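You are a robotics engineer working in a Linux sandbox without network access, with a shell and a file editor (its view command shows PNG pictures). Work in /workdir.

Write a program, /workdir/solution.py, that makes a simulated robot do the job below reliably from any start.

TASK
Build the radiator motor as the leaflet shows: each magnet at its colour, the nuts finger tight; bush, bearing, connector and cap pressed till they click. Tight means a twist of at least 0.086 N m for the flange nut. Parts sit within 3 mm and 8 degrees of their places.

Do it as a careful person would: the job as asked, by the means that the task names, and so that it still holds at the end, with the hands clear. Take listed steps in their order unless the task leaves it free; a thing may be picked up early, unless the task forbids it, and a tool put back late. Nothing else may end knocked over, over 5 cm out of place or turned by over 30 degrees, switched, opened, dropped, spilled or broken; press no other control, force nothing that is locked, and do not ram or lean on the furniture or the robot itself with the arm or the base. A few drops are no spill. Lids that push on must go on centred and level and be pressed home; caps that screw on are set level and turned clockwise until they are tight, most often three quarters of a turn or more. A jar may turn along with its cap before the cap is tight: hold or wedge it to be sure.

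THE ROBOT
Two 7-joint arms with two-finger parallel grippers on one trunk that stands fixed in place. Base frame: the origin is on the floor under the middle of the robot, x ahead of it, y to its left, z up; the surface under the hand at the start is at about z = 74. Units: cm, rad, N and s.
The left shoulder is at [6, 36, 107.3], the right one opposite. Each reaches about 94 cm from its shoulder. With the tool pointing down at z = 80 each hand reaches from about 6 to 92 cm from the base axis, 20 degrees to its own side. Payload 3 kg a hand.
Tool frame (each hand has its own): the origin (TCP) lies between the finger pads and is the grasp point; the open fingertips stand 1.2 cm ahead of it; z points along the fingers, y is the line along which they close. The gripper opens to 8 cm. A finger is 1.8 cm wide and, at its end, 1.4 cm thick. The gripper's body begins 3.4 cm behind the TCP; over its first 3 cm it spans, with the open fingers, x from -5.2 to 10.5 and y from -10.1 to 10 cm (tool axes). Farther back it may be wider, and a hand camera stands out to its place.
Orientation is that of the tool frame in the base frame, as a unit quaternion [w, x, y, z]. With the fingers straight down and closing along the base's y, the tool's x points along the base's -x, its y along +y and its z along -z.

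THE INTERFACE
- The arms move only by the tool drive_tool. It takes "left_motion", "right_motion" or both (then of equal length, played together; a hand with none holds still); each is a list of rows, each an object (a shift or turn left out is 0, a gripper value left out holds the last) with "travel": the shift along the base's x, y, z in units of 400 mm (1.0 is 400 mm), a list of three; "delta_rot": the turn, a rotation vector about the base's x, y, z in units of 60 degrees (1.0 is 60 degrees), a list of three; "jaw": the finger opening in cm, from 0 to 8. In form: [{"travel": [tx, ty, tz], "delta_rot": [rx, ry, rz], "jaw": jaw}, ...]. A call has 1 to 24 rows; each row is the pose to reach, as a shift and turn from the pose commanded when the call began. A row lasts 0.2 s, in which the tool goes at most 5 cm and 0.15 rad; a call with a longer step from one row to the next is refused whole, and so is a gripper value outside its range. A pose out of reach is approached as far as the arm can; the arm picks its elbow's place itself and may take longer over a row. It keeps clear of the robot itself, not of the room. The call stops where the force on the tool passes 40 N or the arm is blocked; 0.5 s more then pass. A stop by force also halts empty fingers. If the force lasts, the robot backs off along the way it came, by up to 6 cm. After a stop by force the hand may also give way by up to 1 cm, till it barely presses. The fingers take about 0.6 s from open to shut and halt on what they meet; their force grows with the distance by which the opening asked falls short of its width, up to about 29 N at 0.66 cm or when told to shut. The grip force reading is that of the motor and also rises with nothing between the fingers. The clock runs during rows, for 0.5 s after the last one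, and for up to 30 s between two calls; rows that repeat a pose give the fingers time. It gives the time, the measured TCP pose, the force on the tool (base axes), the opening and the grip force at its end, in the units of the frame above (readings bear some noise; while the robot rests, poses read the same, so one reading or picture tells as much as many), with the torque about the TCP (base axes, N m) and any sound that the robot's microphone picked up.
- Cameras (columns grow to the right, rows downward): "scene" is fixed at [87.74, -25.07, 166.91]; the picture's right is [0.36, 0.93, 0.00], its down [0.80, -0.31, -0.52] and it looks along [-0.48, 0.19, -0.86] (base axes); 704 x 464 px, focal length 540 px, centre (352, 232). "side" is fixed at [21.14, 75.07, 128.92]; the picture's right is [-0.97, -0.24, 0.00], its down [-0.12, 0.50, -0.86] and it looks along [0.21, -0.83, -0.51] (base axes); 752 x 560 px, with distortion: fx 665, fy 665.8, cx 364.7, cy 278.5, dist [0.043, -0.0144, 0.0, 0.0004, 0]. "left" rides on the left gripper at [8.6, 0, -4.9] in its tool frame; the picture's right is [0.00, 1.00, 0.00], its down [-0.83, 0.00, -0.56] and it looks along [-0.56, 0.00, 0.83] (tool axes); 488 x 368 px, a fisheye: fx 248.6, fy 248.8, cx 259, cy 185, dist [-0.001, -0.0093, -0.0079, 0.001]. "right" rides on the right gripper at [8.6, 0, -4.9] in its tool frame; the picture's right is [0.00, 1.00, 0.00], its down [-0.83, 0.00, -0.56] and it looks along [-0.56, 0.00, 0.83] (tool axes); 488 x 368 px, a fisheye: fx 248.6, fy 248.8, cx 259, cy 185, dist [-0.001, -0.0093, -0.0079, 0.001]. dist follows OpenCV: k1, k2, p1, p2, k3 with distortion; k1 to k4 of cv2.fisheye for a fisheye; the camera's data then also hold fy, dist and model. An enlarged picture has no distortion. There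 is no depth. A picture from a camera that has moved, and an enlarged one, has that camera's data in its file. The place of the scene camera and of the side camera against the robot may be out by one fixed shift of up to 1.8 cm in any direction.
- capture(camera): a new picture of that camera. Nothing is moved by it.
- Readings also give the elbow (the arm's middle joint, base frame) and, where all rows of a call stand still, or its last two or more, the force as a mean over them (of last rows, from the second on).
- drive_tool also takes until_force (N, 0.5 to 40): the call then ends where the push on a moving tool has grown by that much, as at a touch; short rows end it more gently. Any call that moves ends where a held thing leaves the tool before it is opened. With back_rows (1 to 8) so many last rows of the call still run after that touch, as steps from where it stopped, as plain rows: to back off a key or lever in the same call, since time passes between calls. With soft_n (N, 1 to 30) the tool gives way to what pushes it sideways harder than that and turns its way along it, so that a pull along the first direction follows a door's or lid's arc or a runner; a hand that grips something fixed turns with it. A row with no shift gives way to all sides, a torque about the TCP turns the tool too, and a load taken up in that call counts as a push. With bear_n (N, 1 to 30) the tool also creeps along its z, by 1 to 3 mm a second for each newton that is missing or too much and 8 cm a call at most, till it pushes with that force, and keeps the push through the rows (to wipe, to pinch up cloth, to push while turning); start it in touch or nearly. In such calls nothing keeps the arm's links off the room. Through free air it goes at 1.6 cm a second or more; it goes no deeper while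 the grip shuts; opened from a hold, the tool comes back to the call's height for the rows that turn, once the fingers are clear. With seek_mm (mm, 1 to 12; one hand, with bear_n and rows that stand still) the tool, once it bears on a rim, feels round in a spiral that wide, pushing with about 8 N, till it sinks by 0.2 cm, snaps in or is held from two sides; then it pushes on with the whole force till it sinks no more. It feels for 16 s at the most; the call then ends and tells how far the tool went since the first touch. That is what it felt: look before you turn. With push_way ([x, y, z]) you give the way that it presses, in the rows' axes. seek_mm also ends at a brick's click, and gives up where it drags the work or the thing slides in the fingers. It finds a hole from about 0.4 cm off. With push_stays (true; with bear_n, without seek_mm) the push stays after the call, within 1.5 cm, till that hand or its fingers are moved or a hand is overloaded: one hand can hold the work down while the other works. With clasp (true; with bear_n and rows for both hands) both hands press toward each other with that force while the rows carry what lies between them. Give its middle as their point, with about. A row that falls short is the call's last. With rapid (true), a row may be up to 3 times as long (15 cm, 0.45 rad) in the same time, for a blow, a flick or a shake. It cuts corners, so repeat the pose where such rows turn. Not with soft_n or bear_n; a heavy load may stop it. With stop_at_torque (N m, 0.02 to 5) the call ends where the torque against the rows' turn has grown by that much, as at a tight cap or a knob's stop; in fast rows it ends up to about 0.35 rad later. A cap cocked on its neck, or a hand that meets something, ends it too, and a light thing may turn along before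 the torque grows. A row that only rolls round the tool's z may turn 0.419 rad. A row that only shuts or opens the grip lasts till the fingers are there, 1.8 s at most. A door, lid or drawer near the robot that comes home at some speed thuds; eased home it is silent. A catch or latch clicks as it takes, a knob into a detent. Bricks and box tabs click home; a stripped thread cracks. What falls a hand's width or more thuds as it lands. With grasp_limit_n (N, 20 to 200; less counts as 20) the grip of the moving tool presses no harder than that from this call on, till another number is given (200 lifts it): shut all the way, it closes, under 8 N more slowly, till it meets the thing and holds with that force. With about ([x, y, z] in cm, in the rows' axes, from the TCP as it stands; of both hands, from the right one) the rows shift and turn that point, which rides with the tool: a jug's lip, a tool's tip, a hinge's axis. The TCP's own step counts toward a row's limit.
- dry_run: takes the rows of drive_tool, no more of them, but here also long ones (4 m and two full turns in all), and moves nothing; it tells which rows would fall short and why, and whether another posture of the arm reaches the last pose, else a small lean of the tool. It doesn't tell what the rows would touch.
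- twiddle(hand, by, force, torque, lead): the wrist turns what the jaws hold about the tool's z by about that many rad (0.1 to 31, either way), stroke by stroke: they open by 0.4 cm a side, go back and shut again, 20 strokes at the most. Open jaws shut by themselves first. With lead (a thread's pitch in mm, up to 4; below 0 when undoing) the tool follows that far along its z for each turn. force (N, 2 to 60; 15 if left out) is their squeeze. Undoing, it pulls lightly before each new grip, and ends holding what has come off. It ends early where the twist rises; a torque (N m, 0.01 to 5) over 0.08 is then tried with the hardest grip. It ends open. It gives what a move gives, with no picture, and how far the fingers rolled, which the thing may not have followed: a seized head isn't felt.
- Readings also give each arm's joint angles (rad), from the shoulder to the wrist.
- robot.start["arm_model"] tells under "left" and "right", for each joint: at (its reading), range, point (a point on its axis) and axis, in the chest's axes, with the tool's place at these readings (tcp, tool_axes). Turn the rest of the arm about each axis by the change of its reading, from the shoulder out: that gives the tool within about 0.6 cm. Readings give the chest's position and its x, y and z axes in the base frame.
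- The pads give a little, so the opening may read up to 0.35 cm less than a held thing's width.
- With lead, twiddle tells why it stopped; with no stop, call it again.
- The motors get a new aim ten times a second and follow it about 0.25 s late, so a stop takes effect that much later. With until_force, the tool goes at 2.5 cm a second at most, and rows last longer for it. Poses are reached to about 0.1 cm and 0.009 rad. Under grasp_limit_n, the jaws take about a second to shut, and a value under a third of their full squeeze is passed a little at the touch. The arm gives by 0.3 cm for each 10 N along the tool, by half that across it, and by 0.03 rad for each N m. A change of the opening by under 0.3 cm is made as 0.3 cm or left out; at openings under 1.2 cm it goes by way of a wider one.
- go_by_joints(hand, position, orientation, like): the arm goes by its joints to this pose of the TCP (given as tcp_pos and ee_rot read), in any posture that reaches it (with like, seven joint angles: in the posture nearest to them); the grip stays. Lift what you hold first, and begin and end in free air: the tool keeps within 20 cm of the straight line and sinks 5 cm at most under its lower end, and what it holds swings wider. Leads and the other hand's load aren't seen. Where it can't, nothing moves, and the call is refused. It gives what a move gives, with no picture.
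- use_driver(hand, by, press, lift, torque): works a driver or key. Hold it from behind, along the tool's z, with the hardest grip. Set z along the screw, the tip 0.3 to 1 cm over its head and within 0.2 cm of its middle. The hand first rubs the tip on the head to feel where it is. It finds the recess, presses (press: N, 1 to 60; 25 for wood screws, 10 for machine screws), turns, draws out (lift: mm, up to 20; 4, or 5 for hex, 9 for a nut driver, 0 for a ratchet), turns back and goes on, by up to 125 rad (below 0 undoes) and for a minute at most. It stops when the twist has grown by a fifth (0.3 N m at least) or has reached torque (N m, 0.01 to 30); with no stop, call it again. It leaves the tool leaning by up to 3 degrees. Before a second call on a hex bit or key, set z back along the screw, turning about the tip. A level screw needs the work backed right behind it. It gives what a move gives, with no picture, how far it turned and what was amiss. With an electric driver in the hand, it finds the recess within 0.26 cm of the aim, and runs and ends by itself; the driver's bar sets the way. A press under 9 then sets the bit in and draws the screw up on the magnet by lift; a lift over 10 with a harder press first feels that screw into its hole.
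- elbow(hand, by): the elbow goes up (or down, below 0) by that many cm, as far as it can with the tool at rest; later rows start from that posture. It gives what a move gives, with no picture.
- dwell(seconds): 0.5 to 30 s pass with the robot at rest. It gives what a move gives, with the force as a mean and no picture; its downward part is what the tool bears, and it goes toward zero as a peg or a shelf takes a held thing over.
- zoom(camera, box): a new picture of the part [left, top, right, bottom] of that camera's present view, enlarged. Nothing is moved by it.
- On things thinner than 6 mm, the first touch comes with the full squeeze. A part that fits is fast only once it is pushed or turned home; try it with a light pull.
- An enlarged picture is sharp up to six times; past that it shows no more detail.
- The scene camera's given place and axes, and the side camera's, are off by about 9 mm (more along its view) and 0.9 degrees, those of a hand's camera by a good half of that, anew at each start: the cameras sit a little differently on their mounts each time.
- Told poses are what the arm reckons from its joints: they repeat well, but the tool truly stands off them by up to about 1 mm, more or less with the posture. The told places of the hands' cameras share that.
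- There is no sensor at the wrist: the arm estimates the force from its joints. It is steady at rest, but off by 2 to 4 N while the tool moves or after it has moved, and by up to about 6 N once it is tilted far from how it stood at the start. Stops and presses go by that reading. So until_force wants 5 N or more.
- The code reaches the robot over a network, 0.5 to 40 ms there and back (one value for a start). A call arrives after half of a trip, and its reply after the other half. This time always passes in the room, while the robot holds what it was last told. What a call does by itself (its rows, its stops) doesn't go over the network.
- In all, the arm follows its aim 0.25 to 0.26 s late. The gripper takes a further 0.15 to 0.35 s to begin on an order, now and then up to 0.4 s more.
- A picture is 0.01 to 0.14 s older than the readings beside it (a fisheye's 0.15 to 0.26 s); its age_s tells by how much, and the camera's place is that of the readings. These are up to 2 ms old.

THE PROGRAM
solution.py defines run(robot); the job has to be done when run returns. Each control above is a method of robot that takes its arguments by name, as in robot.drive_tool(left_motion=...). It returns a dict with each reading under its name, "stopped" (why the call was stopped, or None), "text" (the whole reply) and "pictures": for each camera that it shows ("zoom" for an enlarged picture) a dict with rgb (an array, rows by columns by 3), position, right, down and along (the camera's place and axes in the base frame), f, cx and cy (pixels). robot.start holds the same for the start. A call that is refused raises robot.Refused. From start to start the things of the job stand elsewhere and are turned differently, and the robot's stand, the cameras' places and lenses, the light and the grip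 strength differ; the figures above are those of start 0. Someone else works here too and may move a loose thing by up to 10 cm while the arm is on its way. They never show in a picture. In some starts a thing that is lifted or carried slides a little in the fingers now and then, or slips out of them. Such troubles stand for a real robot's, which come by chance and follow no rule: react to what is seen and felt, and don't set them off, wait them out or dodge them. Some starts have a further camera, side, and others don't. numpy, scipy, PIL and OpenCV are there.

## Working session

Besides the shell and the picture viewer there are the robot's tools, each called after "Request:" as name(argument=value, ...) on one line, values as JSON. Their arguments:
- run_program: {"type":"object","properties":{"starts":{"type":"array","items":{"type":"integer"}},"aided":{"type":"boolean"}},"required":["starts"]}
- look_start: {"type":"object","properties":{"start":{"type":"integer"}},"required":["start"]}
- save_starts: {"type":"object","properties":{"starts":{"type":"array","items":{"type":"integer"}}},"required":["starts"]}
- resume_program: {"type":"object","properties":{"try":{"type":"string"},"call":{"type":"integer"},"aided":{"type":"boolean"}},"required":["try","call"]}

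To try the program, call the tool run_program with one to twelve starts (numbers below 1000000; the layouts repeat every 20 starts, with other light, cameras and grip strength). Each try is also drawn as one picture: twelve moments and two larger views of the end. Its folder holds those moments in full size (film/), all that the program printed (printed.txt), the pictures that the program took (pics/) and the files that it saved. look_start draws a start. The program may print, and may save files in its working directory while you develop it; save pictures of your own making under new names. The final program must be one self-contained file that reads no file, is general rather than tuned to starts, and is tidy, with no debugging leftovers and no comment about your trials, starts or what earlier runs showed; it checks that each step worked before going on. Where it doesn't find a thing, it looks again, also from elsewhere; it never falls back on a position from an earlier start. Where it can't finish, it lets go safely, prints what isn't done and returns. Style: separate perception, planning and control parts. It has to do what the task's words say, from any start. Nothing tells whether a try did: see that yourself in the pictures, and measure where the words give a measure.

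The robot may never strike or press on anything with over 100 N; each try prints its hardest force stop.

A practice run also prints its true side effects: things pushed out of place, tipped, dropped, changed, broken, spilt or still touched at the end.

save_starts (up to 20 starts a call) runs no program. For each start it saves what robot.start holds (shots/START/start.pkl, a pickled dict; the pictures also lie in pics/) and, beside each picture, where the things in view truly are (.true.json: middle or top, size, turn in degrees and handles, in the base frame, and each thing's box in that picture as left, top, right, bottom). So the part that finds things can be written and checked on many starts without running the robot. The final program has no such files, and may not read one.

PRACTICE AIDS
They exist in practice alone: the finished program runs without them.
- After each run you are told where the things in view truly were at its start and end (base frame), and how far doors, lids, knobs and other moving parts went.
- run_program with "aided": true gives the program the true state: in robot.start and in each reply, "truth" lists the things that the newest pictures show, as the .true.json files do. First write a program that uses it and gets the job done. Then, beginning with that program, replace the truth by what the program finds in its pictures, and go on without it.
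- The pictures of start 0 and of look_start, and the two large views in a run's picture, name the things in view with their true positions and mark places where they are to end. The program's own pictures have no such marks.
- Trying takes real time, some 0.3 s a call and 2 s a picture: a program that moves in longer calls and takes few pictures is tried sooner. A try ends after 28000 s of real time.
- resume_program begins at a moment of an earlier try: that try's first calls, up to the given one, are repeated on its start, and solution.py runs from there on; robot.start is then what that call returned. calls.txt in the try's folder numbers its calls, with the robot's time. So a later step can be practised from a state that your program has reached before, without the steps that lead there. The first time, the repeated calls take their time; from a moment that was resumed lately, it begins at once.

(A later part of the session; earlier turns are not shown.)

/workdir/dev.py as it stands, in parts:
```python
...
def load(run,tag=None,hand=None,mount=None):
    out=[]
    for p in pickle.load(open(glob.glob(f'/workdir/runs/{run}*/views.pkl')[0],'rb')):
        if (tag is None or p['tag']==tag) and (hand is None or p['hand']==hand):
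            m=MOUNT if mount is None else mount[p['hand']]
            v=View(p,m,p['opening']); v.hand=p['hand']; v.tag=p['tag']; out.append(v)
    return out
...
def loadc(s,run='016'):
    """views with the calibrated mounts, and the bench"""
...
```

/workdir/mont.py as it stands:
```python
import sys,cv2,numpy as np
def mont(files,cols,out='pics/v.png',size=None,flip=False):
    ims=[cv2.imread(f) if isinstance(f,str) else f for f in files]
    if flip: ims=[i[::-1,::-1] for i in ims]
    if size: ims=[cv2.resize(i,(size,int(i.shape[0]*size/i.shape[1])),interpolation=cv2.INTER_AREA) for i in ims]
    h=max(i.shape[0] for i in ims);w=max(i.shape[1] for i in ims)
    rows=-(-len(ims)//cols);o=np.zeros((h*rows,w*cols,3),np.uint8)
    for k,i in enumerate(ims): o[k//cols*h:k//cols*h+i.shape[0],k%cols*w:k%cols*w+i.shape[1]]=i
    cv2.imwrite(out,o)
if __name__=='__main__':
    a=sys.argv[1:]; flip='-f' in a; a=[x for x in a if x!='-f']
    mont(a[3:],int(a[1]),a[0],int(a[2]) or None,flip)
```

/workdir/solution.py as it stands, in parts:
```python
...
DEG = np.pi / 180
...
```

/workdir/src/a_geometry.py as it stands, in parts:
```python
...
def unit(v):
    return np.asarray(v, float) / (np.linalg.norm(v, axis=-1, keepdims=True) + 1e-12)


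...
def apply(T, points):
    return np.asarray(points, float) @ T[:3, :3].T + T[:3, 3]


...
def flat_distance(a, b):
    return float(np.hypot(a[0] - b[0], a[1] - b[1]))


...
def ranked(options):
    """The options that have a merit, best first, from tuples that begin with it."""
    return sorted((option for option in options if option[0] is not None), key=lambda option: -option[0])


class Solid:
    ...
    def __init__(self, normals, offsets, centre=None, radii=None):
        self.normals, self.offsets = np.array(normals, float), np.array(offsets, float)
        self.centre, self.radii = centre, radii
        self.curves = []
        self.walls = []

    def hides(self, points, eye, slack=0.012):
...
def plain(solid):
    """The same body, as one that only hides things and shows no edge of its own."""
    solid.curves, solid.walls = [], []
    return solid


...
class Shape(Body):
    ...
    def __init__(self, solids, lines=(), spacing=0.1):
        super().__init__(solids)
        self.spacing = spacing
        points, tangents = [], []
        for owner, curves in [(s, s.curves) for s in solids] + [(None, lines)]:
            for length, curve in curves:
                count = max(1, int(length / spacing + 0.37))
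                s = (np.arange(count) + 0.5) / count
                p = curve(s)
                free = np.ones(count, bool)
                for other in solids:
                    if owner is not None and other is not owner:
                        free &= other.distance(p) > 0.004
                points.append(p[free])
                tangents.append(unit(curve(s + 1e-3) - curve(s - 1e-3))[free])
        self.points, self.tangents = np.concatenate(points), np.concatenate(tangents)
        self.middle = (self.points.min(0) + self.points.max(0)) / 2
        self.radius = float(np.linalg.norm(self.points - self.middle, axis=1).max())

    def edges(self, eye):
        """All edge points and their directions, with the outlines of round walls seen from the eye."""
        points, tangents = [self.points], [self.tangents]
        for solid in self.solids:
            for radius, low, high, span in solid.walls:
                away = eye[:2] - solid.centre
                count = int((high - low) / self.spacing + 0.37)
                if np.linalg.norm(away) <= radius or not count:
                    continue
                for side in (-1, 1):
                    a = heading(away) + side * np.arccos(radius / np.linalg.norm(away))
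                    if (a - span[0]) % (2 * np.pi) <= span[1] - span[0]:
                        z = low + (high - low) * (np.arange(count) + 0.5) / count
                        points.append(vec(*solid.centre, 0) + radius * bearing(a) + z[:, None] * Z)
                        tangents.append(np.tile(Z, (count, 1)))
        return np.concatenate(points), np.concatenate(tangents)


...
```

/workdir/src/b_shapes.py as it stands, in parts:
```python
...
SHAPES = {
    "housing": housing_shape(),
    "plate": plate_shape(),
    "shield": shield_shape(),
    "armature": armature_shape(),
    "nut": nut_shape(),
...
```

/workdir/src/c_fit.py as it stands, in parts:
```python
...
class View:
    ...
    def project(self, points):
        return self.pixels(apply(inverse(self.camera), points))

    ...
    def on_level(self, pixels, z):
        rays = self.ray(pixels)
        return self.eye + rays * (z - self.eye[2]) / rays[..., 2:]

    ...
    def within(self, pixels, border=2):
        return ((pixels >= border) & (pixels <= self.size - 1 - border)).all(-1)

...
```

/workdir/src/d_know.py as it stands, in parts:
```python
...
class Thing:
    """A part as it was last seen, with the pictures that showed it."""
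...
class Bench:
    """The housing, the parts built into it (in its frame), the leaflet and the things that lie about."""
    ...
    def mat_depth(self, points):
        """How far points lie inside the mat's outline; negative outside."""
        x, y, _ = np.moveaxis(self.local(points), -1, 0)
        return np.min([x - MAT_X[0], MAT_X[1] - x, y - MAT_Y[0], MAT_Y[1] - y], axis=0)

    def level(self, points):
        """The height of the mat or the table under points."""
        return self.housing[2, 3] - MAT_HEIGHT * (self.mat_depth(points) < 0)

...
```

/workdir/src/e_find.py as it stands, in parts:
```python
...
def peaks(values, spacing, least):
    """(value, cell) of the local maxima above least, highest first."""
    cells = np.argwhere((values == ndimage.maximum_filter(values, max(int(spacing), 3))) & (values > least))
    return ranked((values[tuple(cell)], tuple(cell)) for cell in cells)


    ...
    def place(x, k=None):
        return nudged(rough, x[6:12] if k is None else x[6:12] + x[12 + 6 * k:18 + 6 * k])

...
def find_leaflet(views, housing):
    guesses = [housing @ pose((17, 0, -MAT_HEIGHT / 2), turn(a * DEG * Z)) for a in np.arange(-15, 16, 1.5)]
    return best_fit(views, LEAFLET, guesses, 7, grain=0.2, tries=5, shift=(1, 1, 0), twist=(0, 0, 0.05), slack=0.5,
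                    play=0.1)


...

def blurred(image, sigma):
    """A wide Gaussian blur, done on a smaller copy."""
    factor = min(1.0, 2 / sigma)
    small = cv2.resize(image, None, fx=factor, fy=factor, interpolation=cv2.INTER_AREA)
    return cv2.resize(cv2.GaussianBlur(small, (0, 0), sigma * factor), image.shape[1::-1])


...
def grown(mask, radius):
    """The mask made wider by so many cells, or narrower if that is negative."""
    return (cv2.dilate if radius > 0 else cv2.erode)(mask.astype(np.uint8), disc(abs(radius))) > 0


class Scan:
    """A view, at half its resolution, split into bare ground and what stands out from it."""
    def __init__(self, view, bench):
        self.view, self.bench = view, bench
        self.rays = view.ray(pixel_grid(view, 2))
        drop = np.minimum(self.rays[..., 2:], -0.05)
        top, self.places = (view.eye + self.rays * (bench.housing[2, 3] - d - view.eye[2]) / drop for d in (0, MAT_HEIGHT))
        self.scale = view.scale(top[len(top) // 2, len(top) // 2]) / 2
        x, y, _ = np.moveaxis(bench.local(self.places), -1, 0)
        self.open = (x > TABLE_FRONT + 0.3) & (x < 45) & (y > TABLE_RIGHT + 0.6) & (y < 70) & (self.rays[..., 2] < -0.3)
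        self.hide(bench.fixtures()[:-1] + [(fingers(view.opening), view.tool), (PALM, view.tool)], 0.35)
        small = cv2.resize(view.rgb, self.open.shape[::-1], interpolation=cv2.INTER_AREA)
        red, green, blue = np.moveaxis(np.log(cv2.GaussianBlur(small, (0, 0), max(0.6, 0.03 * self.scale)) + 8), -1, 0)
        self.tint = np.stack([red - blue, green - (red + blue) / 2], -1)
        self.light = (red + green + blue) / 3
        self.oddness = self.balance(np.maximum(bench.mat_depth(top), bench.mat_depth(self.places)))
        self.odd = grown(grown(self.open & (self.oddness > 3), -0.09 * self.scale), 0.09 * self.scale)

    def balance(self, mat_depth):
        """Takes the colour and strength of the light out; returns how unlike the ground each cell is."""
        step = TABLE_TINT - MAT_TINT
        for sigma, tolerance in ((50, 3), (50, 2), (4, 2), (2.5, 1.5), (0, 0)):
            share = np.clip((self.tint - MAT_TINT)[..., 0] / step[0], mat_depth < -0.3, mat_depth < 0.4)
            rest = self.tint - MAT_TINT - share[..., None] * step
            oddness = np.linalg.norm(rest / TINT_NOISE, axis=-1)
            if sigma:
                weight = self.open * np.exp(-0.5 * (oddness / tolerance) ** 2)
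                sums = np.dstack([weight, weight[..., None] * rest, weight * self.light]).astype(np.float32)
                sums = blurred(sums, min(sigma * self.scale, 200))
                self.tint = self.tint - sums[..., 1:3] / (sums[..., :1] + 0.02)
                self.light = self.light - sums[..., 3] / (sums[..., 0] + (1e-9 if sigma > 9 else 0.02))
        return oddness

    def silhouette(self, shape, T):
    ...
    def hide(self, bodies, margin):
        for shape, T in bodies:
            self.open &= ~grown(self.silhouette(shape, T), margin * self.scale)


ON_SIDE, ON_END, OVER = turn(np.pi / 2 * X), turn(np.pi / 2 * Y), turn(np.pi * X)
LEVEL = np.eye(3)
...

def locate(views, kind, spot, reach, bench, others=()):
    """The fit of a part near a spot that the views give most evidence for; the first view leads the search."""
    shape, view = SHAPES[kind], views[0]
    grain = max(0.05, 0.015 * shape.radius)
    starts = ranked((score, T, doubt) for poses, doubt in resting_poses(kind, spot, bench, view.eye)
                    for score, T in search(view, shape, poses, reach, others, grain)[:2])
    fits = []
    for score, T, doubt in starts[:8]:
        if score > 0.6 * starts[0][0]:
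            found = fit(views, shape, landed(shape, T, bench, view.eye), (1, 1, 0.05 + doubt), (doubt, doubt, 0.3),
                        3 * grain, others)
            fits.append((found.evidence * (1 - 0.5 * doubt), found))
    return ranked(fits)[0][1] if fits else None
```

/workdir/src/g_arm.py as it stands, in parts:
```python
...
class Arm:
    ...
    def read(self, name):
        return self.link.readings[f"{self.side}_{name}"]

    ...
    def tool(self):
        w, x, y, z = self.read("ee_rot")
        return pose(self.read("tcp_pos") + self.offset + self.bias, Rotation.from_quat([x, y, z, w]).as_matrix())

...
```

```bash
cd /workdir && python3 - <<'E'
s=open('src/a_geometry.py').read()
s=s.replace('''        self.curves = []
        self.walls = []
''','''        self.curves, self.walls, self.drawn = [], [], True
''')
s=s.replace('''    """The same body, as one that only hides things and shows no edge of its own."""
    solid.curves, solid.walls = [], []
''','''    """The same body, as one whose edges are not looked for in pictures."""
    solid.walls, solid.drawn = [], False
''')
s=s.replace('''        points, tangents = [], []
        for owner''','''        points, tangents, drawn = [], [], []
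        for owner''')
s=s.replace('''        self.points, self.tangents = np.concatenate(points), np.concatenate(tangents)
''','''                drawn += [owner is None or owner.drawn] * free.sum()
        self.points = np.concatenate(points)
        self.lines = self.points[drawn], np.concatenate(tangents)[drawn]
''')
s=s.replace("points, tangents = [self.points], [self.tangents]","points, tangents = [self.lines[0]], [self.lines[1]]")
open('src/a_geometry.py','w').write(s)
E
export OMP_NUM_THREADS=1; time (python3 t1.py 20 21 22 23 > /tmp/a & python3 t1.py 24 25 26 28 29 > /tmp/b; wait); cat /tmp/a /tmp/b | grep -v "brush False"
cat > t2.py <<'E'
from dev import *
import matplotlib
E
python3 t2.py; cat > t2.py <<'E'
from dev import *
D=[o for f in glob.glob('cache/st*.pkl') for o in pickle.load(open(f,'rb'))]
names=sorted({o[2] for o in D}); ims=[]
for n in names:
    im=np.zeros((400,400,3),np.uint8)
    Hh=np.zeros((400,400)); med=[]
    for o in D:
        if o[2]==n and o[4][1]>.45:
            t=o[5]; h=np.histogram2d(-t[:,1],t[:,0],400,[[-.8,.8],[-2,2]])[0]; Hh+=h/len(t); med.append(np.r_[np.median(t,0),np.median(o[6]),(o[7]>3).mean(),o[4][1]])
    med=np.array(med); print(n.ljust(20),'lo',med.min(0).round(2),'med',np.median(med,0).round(2),'hi',med.max(0).round(2))
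    Hh=cv2.GaussianBlur(Hh,(0,0),1); im=cv2.applyColorMap((np.clip(Hh/Hh.max(),0,1)**.3*255).astype(np.uint8),cv2.COLORMAP_INFERNO)
    for k in range(0,400,50): im[k,::4]=160; im[::4,k]=160
    for p in (MAT_TINT,TABLE_TINT): cv2.circle(im,(int(200+p[0]*100),int(200-p[1]*250)),3,(0,255,0),1)
    cv2.putText(im,n,(5,20),0,.7,(255,255,0),2); ims.append(im)
mont(ims,5,size=370)
E
python3 t2.py
```

```text
blue field magnet    lo [-1.1  -0.1  -1.12  1.    0.74] med [-0.96 -0.07 -0.62  1.    0.87] hi [-0.73 -0.04 -0.21  1.    0.93]
bronze bush          lo [ 0.89  0.22 -0.81  0.99  0.6 ] med [ 0.95  0.24 -0.42  1.    0.69] hi [ 1.01  0.26 -0.11  1.    0.78]
brush plate          lo [ 0.33  0.07 -0.51  0.46  0.64] med [ 0.35  0.08 -0.1   0.64  0.73] hi [0.44 0.1  0.03 0.93 0.77]
carbon brush         lo [-0.11 -0.05 -1.38  0.87  0.63] med [-0.05 -0.03 -0.87  1.    0.76] hi [ 0.13 -0.02 -0.39  1.    0.87]
flange nut           lo [-0.07 -0.01 -0.47  0.72  0.57] med [-0.01  0.   -0.16  0.89  0.75] hi [0.07 0.01 0.66 1.   0.86]
motor end shield     lo [ 0.43  0.15 -0.24  0.98  0.55] med [ 0.49  0.16 -0.03  1.    0.7 ] hi [0.53 0.17 0.34 1.   0.84]
nylon spacer         lo [ 0.03  0.02 -0.2   0.93  0.56] med [0.1  0.03 0.44 1.   0.68] hi [0.15 0.03 0.58 1.   0.72]
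red field magnet     lo [ 0.99 -0.47 -1.14  1.    0.7 ] med [ 1.06 -0.42 -0.75  1.    0.85] hi [ 1.25 -0.35 -0.46  1.    0.93]
rewound armature     lo [ 0.83 -0.02 -0.88  0.93  0.56] med [ 1.02 -0.01 -0.64  0.98  0.64] hi [ 1.16 -0.   -0.45  0.99  0.71]
shaft bearing        lo [ 0.13 -0.26 -0.48  0.83  0.67] med [ 0.47 -0.1  -0.24  1.    0.71] hi [ 0.77 -0.    0.12  1.    0.76]
real	0m49.225s
user	1m32.062s
sys	0m0.883s
Traceback (most recent call last):
  File "/workdir/t2.py", line 2, in <module>
    import matplotlib
ModuleNotFoundError: No module named 'matplotlib'
```

View /workdir/pics/v.png

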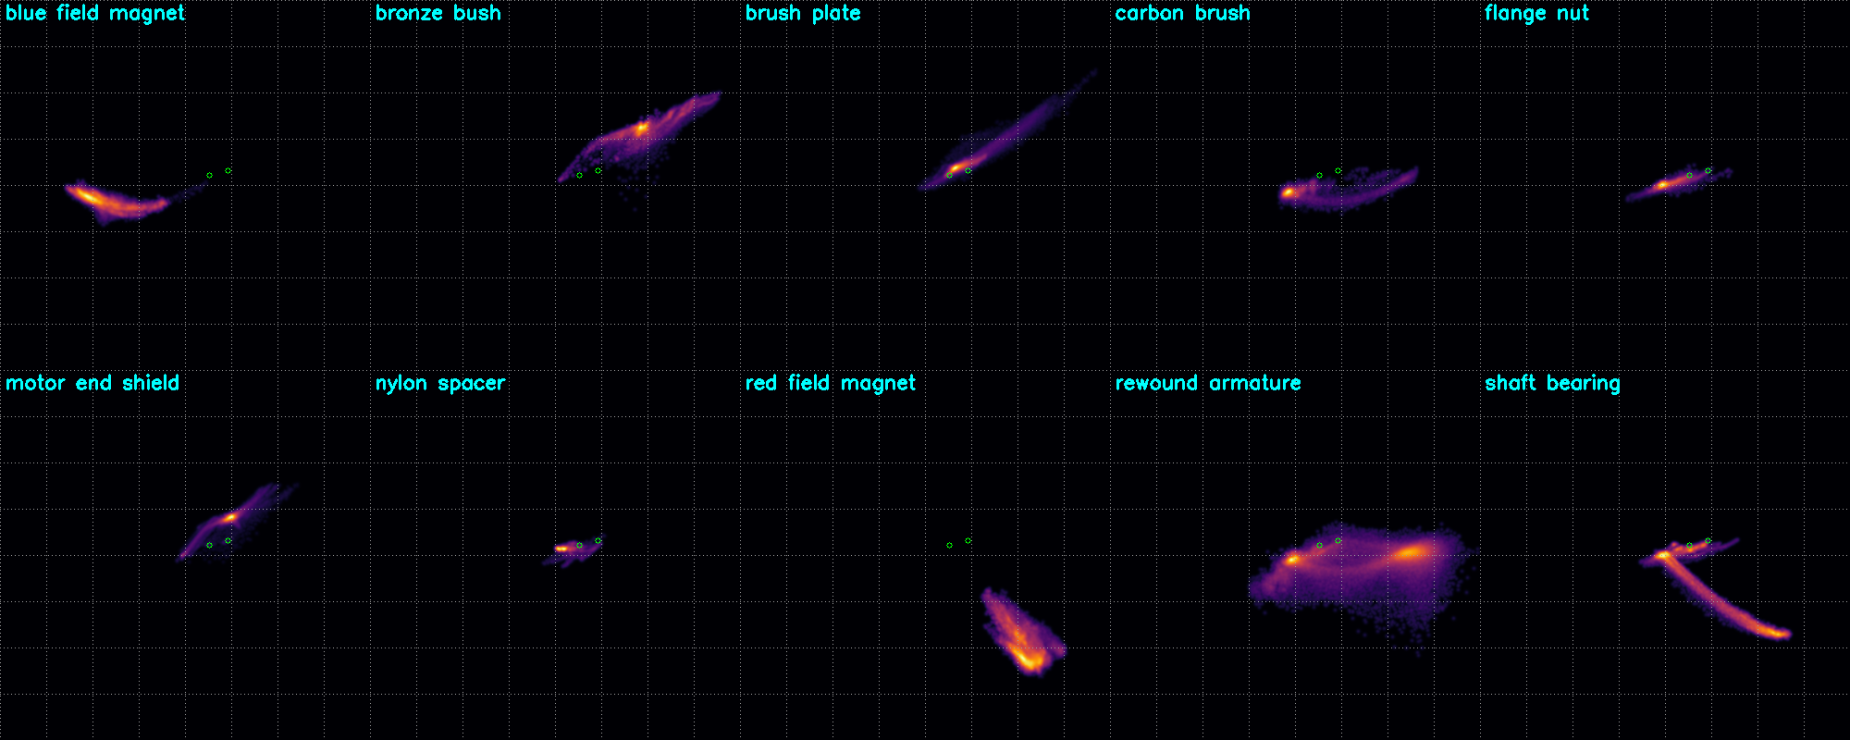

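```bash
cd /workdir && python3 - <<'E'
s=open('src/e_find.py').read()
i=s.index('ON_SIDE, ON_END'); tail=s[i:]; s=s[:i]
j=s.index('def blurred'); head=s[:j]; scan=s[j:]
tail=tail.replace('''            fits.append((found.evidence * (1 - 0.5 * doubt), found))
''','''            dots = sum(dot_evidence(v, found.pose) for v in views) if kind == "brush" else 0
            fits.append((found.evidence * (1 - 0.5 * doubt) + dots, found))
''').replace('''def locate(''','''def dot_evidence(view, T):
    """What a view says for or against a brush's copper dot being where pose T has it."""
    spots = apply(T, [(0, 0, 1.1), (0.6, 0, 1.04), (-0.6, 0, 1.04)])
    if unit(view.eye - spots[0]) @ T[:3, 2] < 0.3:
        return 0
    colours = view.colours(spots) + 8
    warmth = np.log(colours[:, 0] / colours[:, 2])
    return 60 * np.clip((warmth[0] - warmth[1:].max() - 0.25) / 0.2, -1, 1)


def locate(''')
head+='''# Each part's colours, of which the first leads to it, and the least area (cm2) that this one covers; large parts first.
LOOKS = (
    {"armature": (("copper", "grey"), 9), "plate": (("beige",), 9), "shield": (("brass", "grey"), 14)},
    {"red magnet": (("red",), 1.6), "blue magnet": (("blue",), 1.4), "connector": (("yellow",), 1.0),
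     "cap": (("grey",), 2.6), "stand": (("wood",), 3.5)},
    {"bearing": (("red", "grey"), 0.2), "bush": (("brass", "grey"), 0.4), "brush": (("grey", "copper"), 0.4),
     "nut": (("grey",), 0.2), "spacer": (("grey",), 0.2)},
)
COLOURS = {name: colours for looks in LOOKS for name, (colours, _) in looks.items()}
SURE = 0.42  # the score from which a part counts as seen
'''
scan=scan.replace('''        self.light = (red + green + blue) / 3
        self.oddness = self.balance(np.maximum(bench.mat_depth(top), bench.mat_depth(self.places)))
        self.odd = grown(grown(self.open & (self.oddness > 3), -0.09 * self.scale), 0.09 * self.scale)
''','''        oddness = self.balance(np.maximum(bench.mat_depth(top), bench.mat_depth(self.places)))
        self.odd = grown(grown(oddness > 3, -0.09 * self.scale), 0.09 * self.scale)
        warm, green = np.moveaxis(self.tint, -1, 0)
        gold = green - 0.1 * warm - 0.017
        self.colours = {
            "grey": (warm < 0.2) & (warm > -0.4) & (np.abs(green) < 0.1) & (oddness > 2), "blue": warm < -0.35,
            "red": (green < -0.1) & (warm > 0.25), "copper": (warm > 0.6) & (np.abs(green + 0.03) < 0.12),
            "beige": (gold > 0.017) & (oddness > 2), "brass": gold > 0.045, "yellow": gold > 0.15,
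            "wood": (warm > 0.36) & (np.abs(gold) < 0.035) & (oddness > 2.5)}
''').replace("Takes the colour and strength of the light out","Takes the light's colour out of the tints").replace('''                sums = np.dstack([weight, weight[..., None] * rest, weight * self.light]).astype(np.float32)
                sums = blurred(sums, min(sigma * self.scale, 200))
                self.tint = self.tint - sums[..., 1:3] / (sums[..., :1] + 0.02)
                self.light = self.light - sums[..., 3] / (sums[..., 0] + (1e-9 if sigma > 9 else 0.02))
''','''                sums = blurred(np.dstack([weight, weight[..., None] * rest]), min(sigma * self.scale, 200))
                self.tint = self.tint - sums[..., 1:] / (sums[..., :1] + 0.02)
''')
scan=scan.rstrip()+'''

    def cover(self, thing):
        """The share of a thing that is in plain view, and how well its colours fill that and nothing around it."""
        inside = self.silhouette(thing.shape, thing.pose)
        coloured = np.any([self.colours[colour] for colour in COLOURS[thing.name]], axis=0) & self.open
        around = grown(inside, 0.45 * self.scale) & ~grown(inside, 0.2 * self.scale)
        shown = (inside & self.open).sum()
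        framed = self.view.within(self.view.project(apply(thing.pose, thing.shape.points))).mean()
        return (framed * shown / (inside.sum() + 1),
                (inside & coloured).sum() / (shown + 2 * (around & coloured).sum() + 1))

    def rate(self, name, found):
        """The thing at a fitted pose, scored by its edges and colours."""
        thing = Thing(name, found.pose, views=[self.view])
        share, fill = self.cover(thing)
        thing.score = found.match * np.sqrt(fill) * min(share / 0.45, 1)
        return thing

    def seeds(self, name, least, zone):
        """Places within the zone where there is enough of a part's leading colour."""
        shape = SHAPES[name.split()[-1]]
        sigma = 0.7 * shape.radius
        cells = self.colours[COLOURS[name][0]] & self.open
        area = blurred(cells.astype(np.float32), sigma * self.scale) * 2 * np.pi * sigma ** 2
        for _, cell in peaks(area, 3 * sigma * self.scale, least):
            if zone[cell]:
                height = self.bench.level(self.places[cell]) + shape.middle[2]
                yield self.view.eye + self.rays[cell] * (height - self.view.eye[2]) / self.rays[cell][2]

    def recognise(self, zone):
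        """The parts that lie in a zone of the picture."""
        things = []
        for looks in LOOKS:
            others = [(thing.shape, thing.pose) for thing in things] + [(SHAPES["housing"], self.bench.housing)]
            rivals = []
            for name, (_, least) in looks.items():
                kind = name.split()[-1]
                for spot in itertools.islice(self.seeds(name, least, zone), 5):
                    found = locate([self.view], kind, spot, 0.5 + 0.35 * SHAPES[kind].radius, self.bench, others)
                    if found:
                        rivals.append((name, found))
            while rivals:
                rated = [self.rate(*rival) for rival in rivals]
                best = max(rated, key=lambda thing: thing.score)
                note_rivals(rated)
                if best.score < SURE:
                    break
                things.append(best)
                self.hide([(best.shape, best.pose)], 0.25)
                rivals = [rival for rival, thing in zip(rivals, rated) if thing is not best and thing.score > 0.3]
        return things

    def blobs(self):
        """(place, reach) of the patches that nothing known accounts for, largest first."""
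        odd = grown(self.odd & self.open, 0.5 * self.scale)
        labels, count = ndimage.label(odd)
        found = []
        for k in range(1, count + 1):
            cells = (labels == k) & self.odd & self.open
            if cells.sum() > 0.45 * self.scale ** 2:
                places = self.view.on_level(2 * np.argwhere(cells)[:, ::-1] + 0.5, self.bench.housing[2, 3])
                middle = (places.min(0) + places.max(0)) / 2
                found.append((cells.sum(), middle, np.linalg.norm(places - middle, axis=1).max()))
        return [blob[1:] for blob in ranked(found)]

    def zone(self, place, reach):
        """The cells that see the mat's level within reach of a place."""
        drop = (place[2] - self.view.eye[2]) / np.minimum(self.rays[..., 2:], -0.05)
        return np.linalg.norm(self.view.eye + self.rays * drop - place, axis=-1) < reach
'''
open('src/e_find.py','w').write(head+tail.join(['','\n\n'])+scan)
E
cat >> dev.py <<'E'
RIV=[]
def note_rivals(r): RIV.append(r)
E
cat > t3.py <<'E'
from dev import *
def nm(n): return n.replace(' field','') if 'magnet' in n else n.split()[-1]
for s in map(int,sys.argv[1:]):
    V,H=loadc(s); b=Bench(H,find_leaflet([V[0],V[5]],H).pose)
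    for i,v in enumerate(V):
        if v.tag!='run' or v.tool[2,3]<86.2: continue
        t0=time.time(); sc=Scan(v,b); RIV.clear(); th=sc.recognise(sc.zone(v.point,9)); dt=time.time()-t0
        tr=min(v.truth,key=lambda t:flat_distance(t['centre'],v.point)); hit=False
        for t in th:
            near=min(v.truth,key=lambda q:flat_distance(q['centre'],t.middle)); d=flat_distance(near['centre'],t.middle)
            ok=d<1.3 and nm(near['name'])==t.name
            riv=max([(r.score,r.name) for rr in RIV for r in rr if r.name!=t.name and flat_distance(r.middle,t.middle)<1.5],default=(0,''))
            hit|=ok and near is tr
            print(s,i,'OK ' if ok else 'NEW' if d>2.5 else 'BAD',t.name.replace(' ','_'),round(t.score,2),'riv',round(riv[0],2),riv[1] or '-','tilt',round(t.tilt/DEG),near['tilt'] if ok else '',t.middle.round(1),'cover',np.round(Scan(v,b).cover(t),2),round(dt,1))
        if not hit: print(s,i,'MISS',tr['name'],[(r.name,round(r.score,2)) for rr in RIV for r in rr])
E
export OMP_NUM_THREADS=1; time (python3 t3.py 20 21 22 23 > /tmp/a & python3 t3.py 24 25 26 28 29 > /tmp/b; wait); cat /tmp/a /tmp/b > /tmp/c; grep -v " OK " /tmp/c | cut -c1-150; awk '$3=="OK"{n[$4]++; s[$4]+=$5; if(!($4 in m)||$5<m[$4])m[$4]=$5; if($7>r[$4])r[$4]=$7; t[$4]+=$NF} END{for(k in n)print k,n[k],"mean",s[k]/n[k],"min",m[k],"rival",r[k],"t",t[k]/n[k]}' /tmp/c
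```

```text
Traceback (most recent call last):
  File "/workdir/t3.py", line 7, in <module>
    t0=time.time(); sc=Scan(v,b); RIV.clear(); th=sc.recognise(sc.zone(v.point,9)); dt=time.time()-t0
                                                  ~~~~~~~~~~~~^^^^^^^^^^^^^^^^^^^^
  File "ALL", line 961, in recognise
  File "ALL", line 948, in seeds
  File "/workdir/dev.py", line 36, in peaks
    return [(round(float(rs[j]),2),round(float(zs[i]),2),round(float(M[i,j]),2)) for i,j in pk]
                         ~~^^^
IndexError: invalid index to scalar variable.
Traceback (most recent call last):
  File "/workdir/t3.py", line 7, in <module>
    t0=time.time(); sc=Scan(v,b); RIV.clear(); th=sc.recognise(sc.zone(v.point,9)); dt=time.time()-t0
                                                  ~~~~~~~~~~~~^^^^^^^^^^^^^^^^^^^^
  File "ALL", line 961, in recognise
  File "ALL", line 948, in seeds
  File "/workdir/dev.py", line 36, in peaks
    return [(round(float(rs[j]),2),round(float(zs[i]),2),round(float(M[i,j]),2)) for i,j in pk]
                         ~~^^^
IndexError: invalid index to scalar variable.

real	0m0.895s
user	0m1.518s
sys	0m0.163s
```

```bash
cd /workdir && ls -la . src && wc -l src/*.py && cat src/a_geometry.py
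```

```text
.:
total 180
drwxr-xr-x  8 agent agent  4096 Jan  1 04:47 .
drwxr-xr-x 22 root  root   4096 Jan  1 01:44 ..
-rw-r--r--  1 agent agent  1630 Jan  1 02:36 T007.pkl
-rw-r--r--  1 agent agent  2417 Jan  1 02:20 base.py
drwxr-xr-x  2 agent agent  4096 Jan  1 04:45 cache
-rw-r--r--  1 agent agent   787 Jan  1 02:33 cal0.pkl
-rw-r--r--  1 agent agent   798 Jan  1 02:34 cal1.pkl
-rw-r--r--  1 agent agent  1431 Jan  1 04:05 dbg.py
-rw-r--r--  1 agent agent  6063 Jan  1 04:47 dev.py
-rw-r--r--  1 agent agent   972 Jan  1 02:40 e1.py
-rw-r--r--  1 agent agent   991 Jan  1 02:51 e2.py
-rw-r--r--  1 agent agent  3307 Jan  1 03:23 e3.py
-rw-r--r--  1 agent agent   309 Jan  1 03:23 m.txt
-rw-r--r--  1 agent agent    81 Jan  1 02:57 mk.sh
-rw-r--r--  1 agent agent   708 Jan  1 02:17 mont.py
-rw-r--r--  1 agent agent   884 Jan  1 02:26 mosaic.py
drwxr-xr-x  2 agent agent  4096 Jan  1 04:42 pics
drwxr-xr-x 31 agent agent  4096 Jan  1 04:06 runs
drwxr-xr-x 22 agent agent  4096 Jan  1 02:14 shots
-rw-r--r--  1 agent agent 62902 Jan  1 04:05 solution.py
drwxr-xr-x  2 agent agent  4096 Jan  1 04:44 src
drwxr-xr-x  3 agent agent  4096 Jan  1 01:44 start0
-rw-r--r--  1 agent agent  1305 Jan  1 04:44 t1.py
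-rw-r--r--  1 agent agent   946 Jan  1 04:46 t2.py
-rw-r--r--  1 agent agent  1195 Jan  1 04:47 t3.py
-rw-r--r--  1 agent agent   246 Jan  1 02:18 truth.py
-rw-r--r--  1 agent agent   389 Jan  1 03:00 vv.py
-rw-r--r--  1 agent agent  3076 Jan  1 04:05 x.py

src:
total 92
drwxr-xr-x 2 agent agent  4096 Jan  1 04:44 .
drwxr-xr-x 8 agent agent  4096 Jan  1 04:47 ..
-rw-r--r-- 1 agent agent  9886 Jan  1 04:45 a_geometry.py
-rw-r--r-- 1 agent agent  6569 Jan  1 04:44 b_shapes.py
-rw-r--r-- 1 agent agent 11169 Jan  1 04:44 c_fit.py
-rw-r--r-- 1 agent agent  2149 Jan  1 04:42 d_know.py
-rw-r--r-- 1 agent agent 15616 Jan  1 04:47 e_find.py
-rw-r--r-- 1 agent agent 12756 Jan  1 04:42 f_plan.py
-rw-r--r-- 1 agent agent  5924 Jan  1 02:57 g_arm.py
-rw-r--r-- 1 agent agent  7115 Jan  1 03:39 h_job.py
  271 src/a_geometry.py
  137 src/b_shapes.py
  234 src/c_fit.py
   57 src/d_know.py
  293 src/e_find.py
  250 src/f_plan.py
  130 src/g_arm.py
  149 src/h_job.py
 1521 total
"""Builds the radiator motor of the leaflet with two arms and their hand cameras.

Units are cm, rad, N and s; poses are 4x4 matrices. The file has five parts:
geometry, shapes, perception, planning and control.
"""
import collections
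import functools
import itertools

import cv2
import numpy as np
from scipy import ndimage
from scipy.optimize import least_squares
from scipy.spatial.transform import Rotation

# =============================================================================
# Geometry
# =============================================================================

X, Y, Z = np.eye(3)
DEG = np.pi / 180


def vec(*values):
    return np.array(values, float)


def unit(v):
    return np.asarray(v, float) / (np.linalg.norm(v, axis=-1, keepdims=True) + 1e-12)


def turn(rotvec):
    return cv2.Rodrigues(np.asarray(rotvec, float))[0]


def turn_of(R):
    return Rotation.from_matrix(R).as_rotvec()


def pose(position=(0, 0, 0), R=None):
    T = np.eye(4)
    T[:3, 3] = position
    if R is not None:
        T[:3, :3] = R
    return T


def spin(angle, axis=Z):
    return pose(R=turn(angle * axis))


def inverse(T):
    return pose(-T[:3, :3].T @ T[:3, 3], T[:3, :3].T)


def apply(T, points):
    return np.asarray(points, float) @ T[:3, :3].T + T[:3, 3]


def shifted(T, shift):
    return pose(T[:3, 3] + shift, T[:3, :3])


def nudged(T, x):
    """T shifted by x[:3] and turned about its own origin by x[3:], in the outer axes."""
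    return pose(T[:3, 3] + x[:3], turn(x[3:6]) @ T[:3, :3])


def angle_between(a, b):
    return float(np.arccos(np.clip(unit(a) @ unit(b), -1, 1)))


def turn_between(a, b):
    """The shortest rotation that takes direction a to direction b."""
    axis = np.cross(a, b)
    if np.linalg.norm(axis) < 1e-9:
        axis = np.cross(a, X if abs(unit(a)[0]) < 0.9 else Y)
    return turn(unit(axis) * angle_between(a, b))


def heading(v):
    return float(np.arctan2(v[1], v[0]))


def bearing(angle):
    return vec(np.cos(angle), np.sin(angle), 0)


def wrap(angle, period=2 * np.pi):
    return (angle + period / 2) % period - period / 2


def flat_distance(a, b):
    return float(np.hypot(a[0] - b[0], a[1] - b[1]))


def depth_below(R, points):
    """How far points reach below their origin when turned by R."""
    return -(points @ R[2]).min()


def ranked(options):
    """The options that have a merit, best first, from tuples that begin with it."""
    return sorted((option for option in options if option[0] is not None), key=lambda option: -option[0])


class Solid:
    """A convex body between planes, optionally cut down to an annulus about a vertical axis."""

    def __init__(self, normals, offsets, centre=None, radii=None):
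        self.normals, self.offsets = np.array(normals, float), np.array(offsets, float)
        self.centre, self.radii = centre, radii
        self.curves, self.walls, self.drawn = [], [], True

    def hides(self, points, eye, slack=0.012):
        """Which of the points have this body between them and the eye."""
        rays = eye - points
        room = self.offsets - slack - points @ self.normals.T
        rate = rays @ self.normals.T
        rate = np.where(np.abs(rate) < 1e-9, 1e-9, rate)
        cross = room / rate
        enter = np.maximum(np.where(rate < 0, cross, 0).max(1), 0)
        leave = np.minimum(np.where(rate > 0, cross, 1).min(1), 1)
        hit = enter < leave
        if self.radii is None or not hit.any():
            return hit
        start, step = points[:, :2] - self.centre, rays[:, :2]
        nearest = -(start * step).sum(1) / ((step * step).sum(1) + 1e-12)

        def radius(t):
            return np.linalg.norm(start + step * t[:, None], axis=1)

        least = radius(np.minimum(np.maximum(nearest, enter), leave))
        most = np.maximum(radius(enter), radius(leave))
        return hit & (least < self.radii[1] - slack) & (most > self.radii[0] + slack)

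    def distance(self, points):
        """How far each point is outside at least; negative inside."""
        gap = (points @ self.normals.T - self.offsets).max(1)
        if self.radii is None:
            return gap
        r = np.linalg.norm(points[:, :2] - self.centre, axis=1)
        return np.maximum(gap, np.maximum(r - self.radii[1], self.radii[0] - r))


def segment(a, b):
    a, b = np.array(a, float), np.array(b, float)
    return np.linalg.norm(b - a), lambda s: a + s[:, None] * (b - a)


def arc(radius, z, centre=(0, 0), span=(0, 2 * np.pi)):
    def curve(s):
        a = span[0] + s * (span[1] - span[0])
        return np.stack([centre[0] + radius * np.cos(a), centre[1] + radius * np.sin(a), 0 * a + z], 1)

    return radius * (span[1] - span[0]), curve


def ring(inner, outer, low, high, centre=(0, 0), span=None):
    """A tube along z (a rod if inner is 0), or the sector of it within span."""
    normals, offsets = [Z, -Z], [high, -low]
    centre = np.array(centre, float)
    if span:
        normals += [bearing(span[0] - np.pi / 2), bearing(span[1] + np.pi / 2)]
        offsets += [n[:2] @ centre for n in normals[2:]]
    solid = Solid(normals, offsets, centre, (inner if inner else -9.0, outer))
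    reach = span or (0, 2 * np.pi)
    solid.curves = [arc(r, z, centre, reach) for r in (inner, outer) if r for z in (low, high)]
    solid.walls = [(outer, low, high, reach)]
    for a in span or ():
        corners = [vec(*centre, z) + r * bearing(a)
                   for r, z in ((inner, low), (outer, low), (outer, high), (inner, high))]
        solid.curves += [segment(corners[i - 1], corners[i]) for i in range(4)]
    return solid


def prism(outline, low, high):
    """An upright body over a convex outline given counter-clockwise."""
    corners = [vec(x, y, 0) for x, y in outline]
    sides = list(zip(corners, corners[1:] + corners[:1]))
    normals = [unit(np.cross(b - a, Z)) for a, b in sides]
    solid = Solid(normals + [Z, -Z], [n @ a for n, (a, _) in zip(normals, sides)] + [high, -low])
    for a, b in sides:
        solid.curves += [segment(a + low * Z, b + low * Z), segment(a + high * Z, b + high * Z),
                         segment(a + low * Z, a + high * Z)]
    return solid


def block(xs, ys, zs, angle=0.0):
    outline = [(xs[0], ys[0], 0), (xs[1], ys[0], 0), (xs[1], ys[1], 0), (xs[0], ys[1], 0)]
    return prism(apply(spin(angle), outline)[:, :2], *zs)


def plain(solid):
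    """The same body, as one whose edges are not looked for in pictures."""
    solid.walls, solid.drawn = [], False
    return solid


class Body:
    """A union of solids."""

    def __init__(self, solids):
        self.solids = solids

    def hides(self, points, eye):
        return np.any([solid.hides(points, eye) for solid in self.solids], axis=0)

    def distance(self, points):
        return np.min([solid.distance(points) for solid in self.solids], axis=0)


class Shape(Body):
    """Solids and painted lines, with the edges sampled for fitting to pictures."""

    def __init__(self, solids, lines=(), spacing=0.1):
        super().__init__(solids)
        self.spacing = spacing
        points, tangents, drawn = [], [], []
        for owner, curves in [(s, s.curves) for s in solids] + [(None, lines)]:
            for length, curve in curves:
                count = max(1, int(length / spacing + 0.37))
                s = (np.arange(count) + 0.5) / count
                p = curve(s)
                free = np.ones(count, bool)
                for other in solids:
                    if owner is not None and other is not owner:
                        free &= other.distance(p) > 0.004
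                points.append(p[free])
                tangents.append(unit(curve(s + 1e-3) - curve(s - 1e-3))[free])
                drawn += [owner is None or owner.drawn] * free.sum()
        self.points = np.concatenate(points)
        self.lines = self.points[drawn], np.concatenate(tangents)[drawn]
        self.middle = (self.points.min(0) + self.points.max(0)) / 2
        self.radius = float(np.linalg.norm(self.points - self.middle, axis=1).max())

    def edges(self, eye):
        """All edge points and their directions, with the outlines of round walls seen from the eye."""
        points, tangents = [self.lines[0]], [self.lines[1]]
        for solid in self.solids:
            for radius, low, high, span in solid.walls:
                away = eye[:2] - solid.centre
                count = int((high - low) / self.spacing + 0.37)
                if np.linalg.norm(away) <= radius or not count:
                    continue
                for side in (-1, 1):
                    a = heading(away) + side * np.arccos(radius / np.linalg.norm(away))
                    if (a - span[0]) % (2 * np.pi) <= span[1] - span[0]:
                        z = low + (high - low) * (np.arange(count) + 0.5) / count
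                        points.append(vec(*solid.centre, 0) + radius * bearing(a) + z[:, None] * Z)
                        tangents.append(np.tile(Z, (count, 1)))
        return np.concatenate(points), np.concatenate(tangents)


class Group:
    """Shapes at fixed poses that are fitted or avoided as one."""

    def __init__(self, members):
        self.members = list(members)
        self.points = np.concatenate([apply(T, shape.points) for shape, T in self.members])
        self.middle = (self.points.min(0) + self.points.max(0)) / 2
        self.radius = float(np.linalg.norm(self.points - self.middle, axis=1).max())

    def hides(self, points, eye):
        return np.any([shape.hides(apply(inverse(T), points), apply(inverse(T), eye))
                       for shape, T in self.members], axis=0)

    def edges(self, eye):
        edges = [(shape.edges(apply(inverse(T), eye)), T) for shape, T in self.members]
        return (np.concatenate([apply(T, points) for (points, _), T in edges]),
                np.concatenate([tangents @ T[:3, :3].T for (_, tangents), T in edges]))
```

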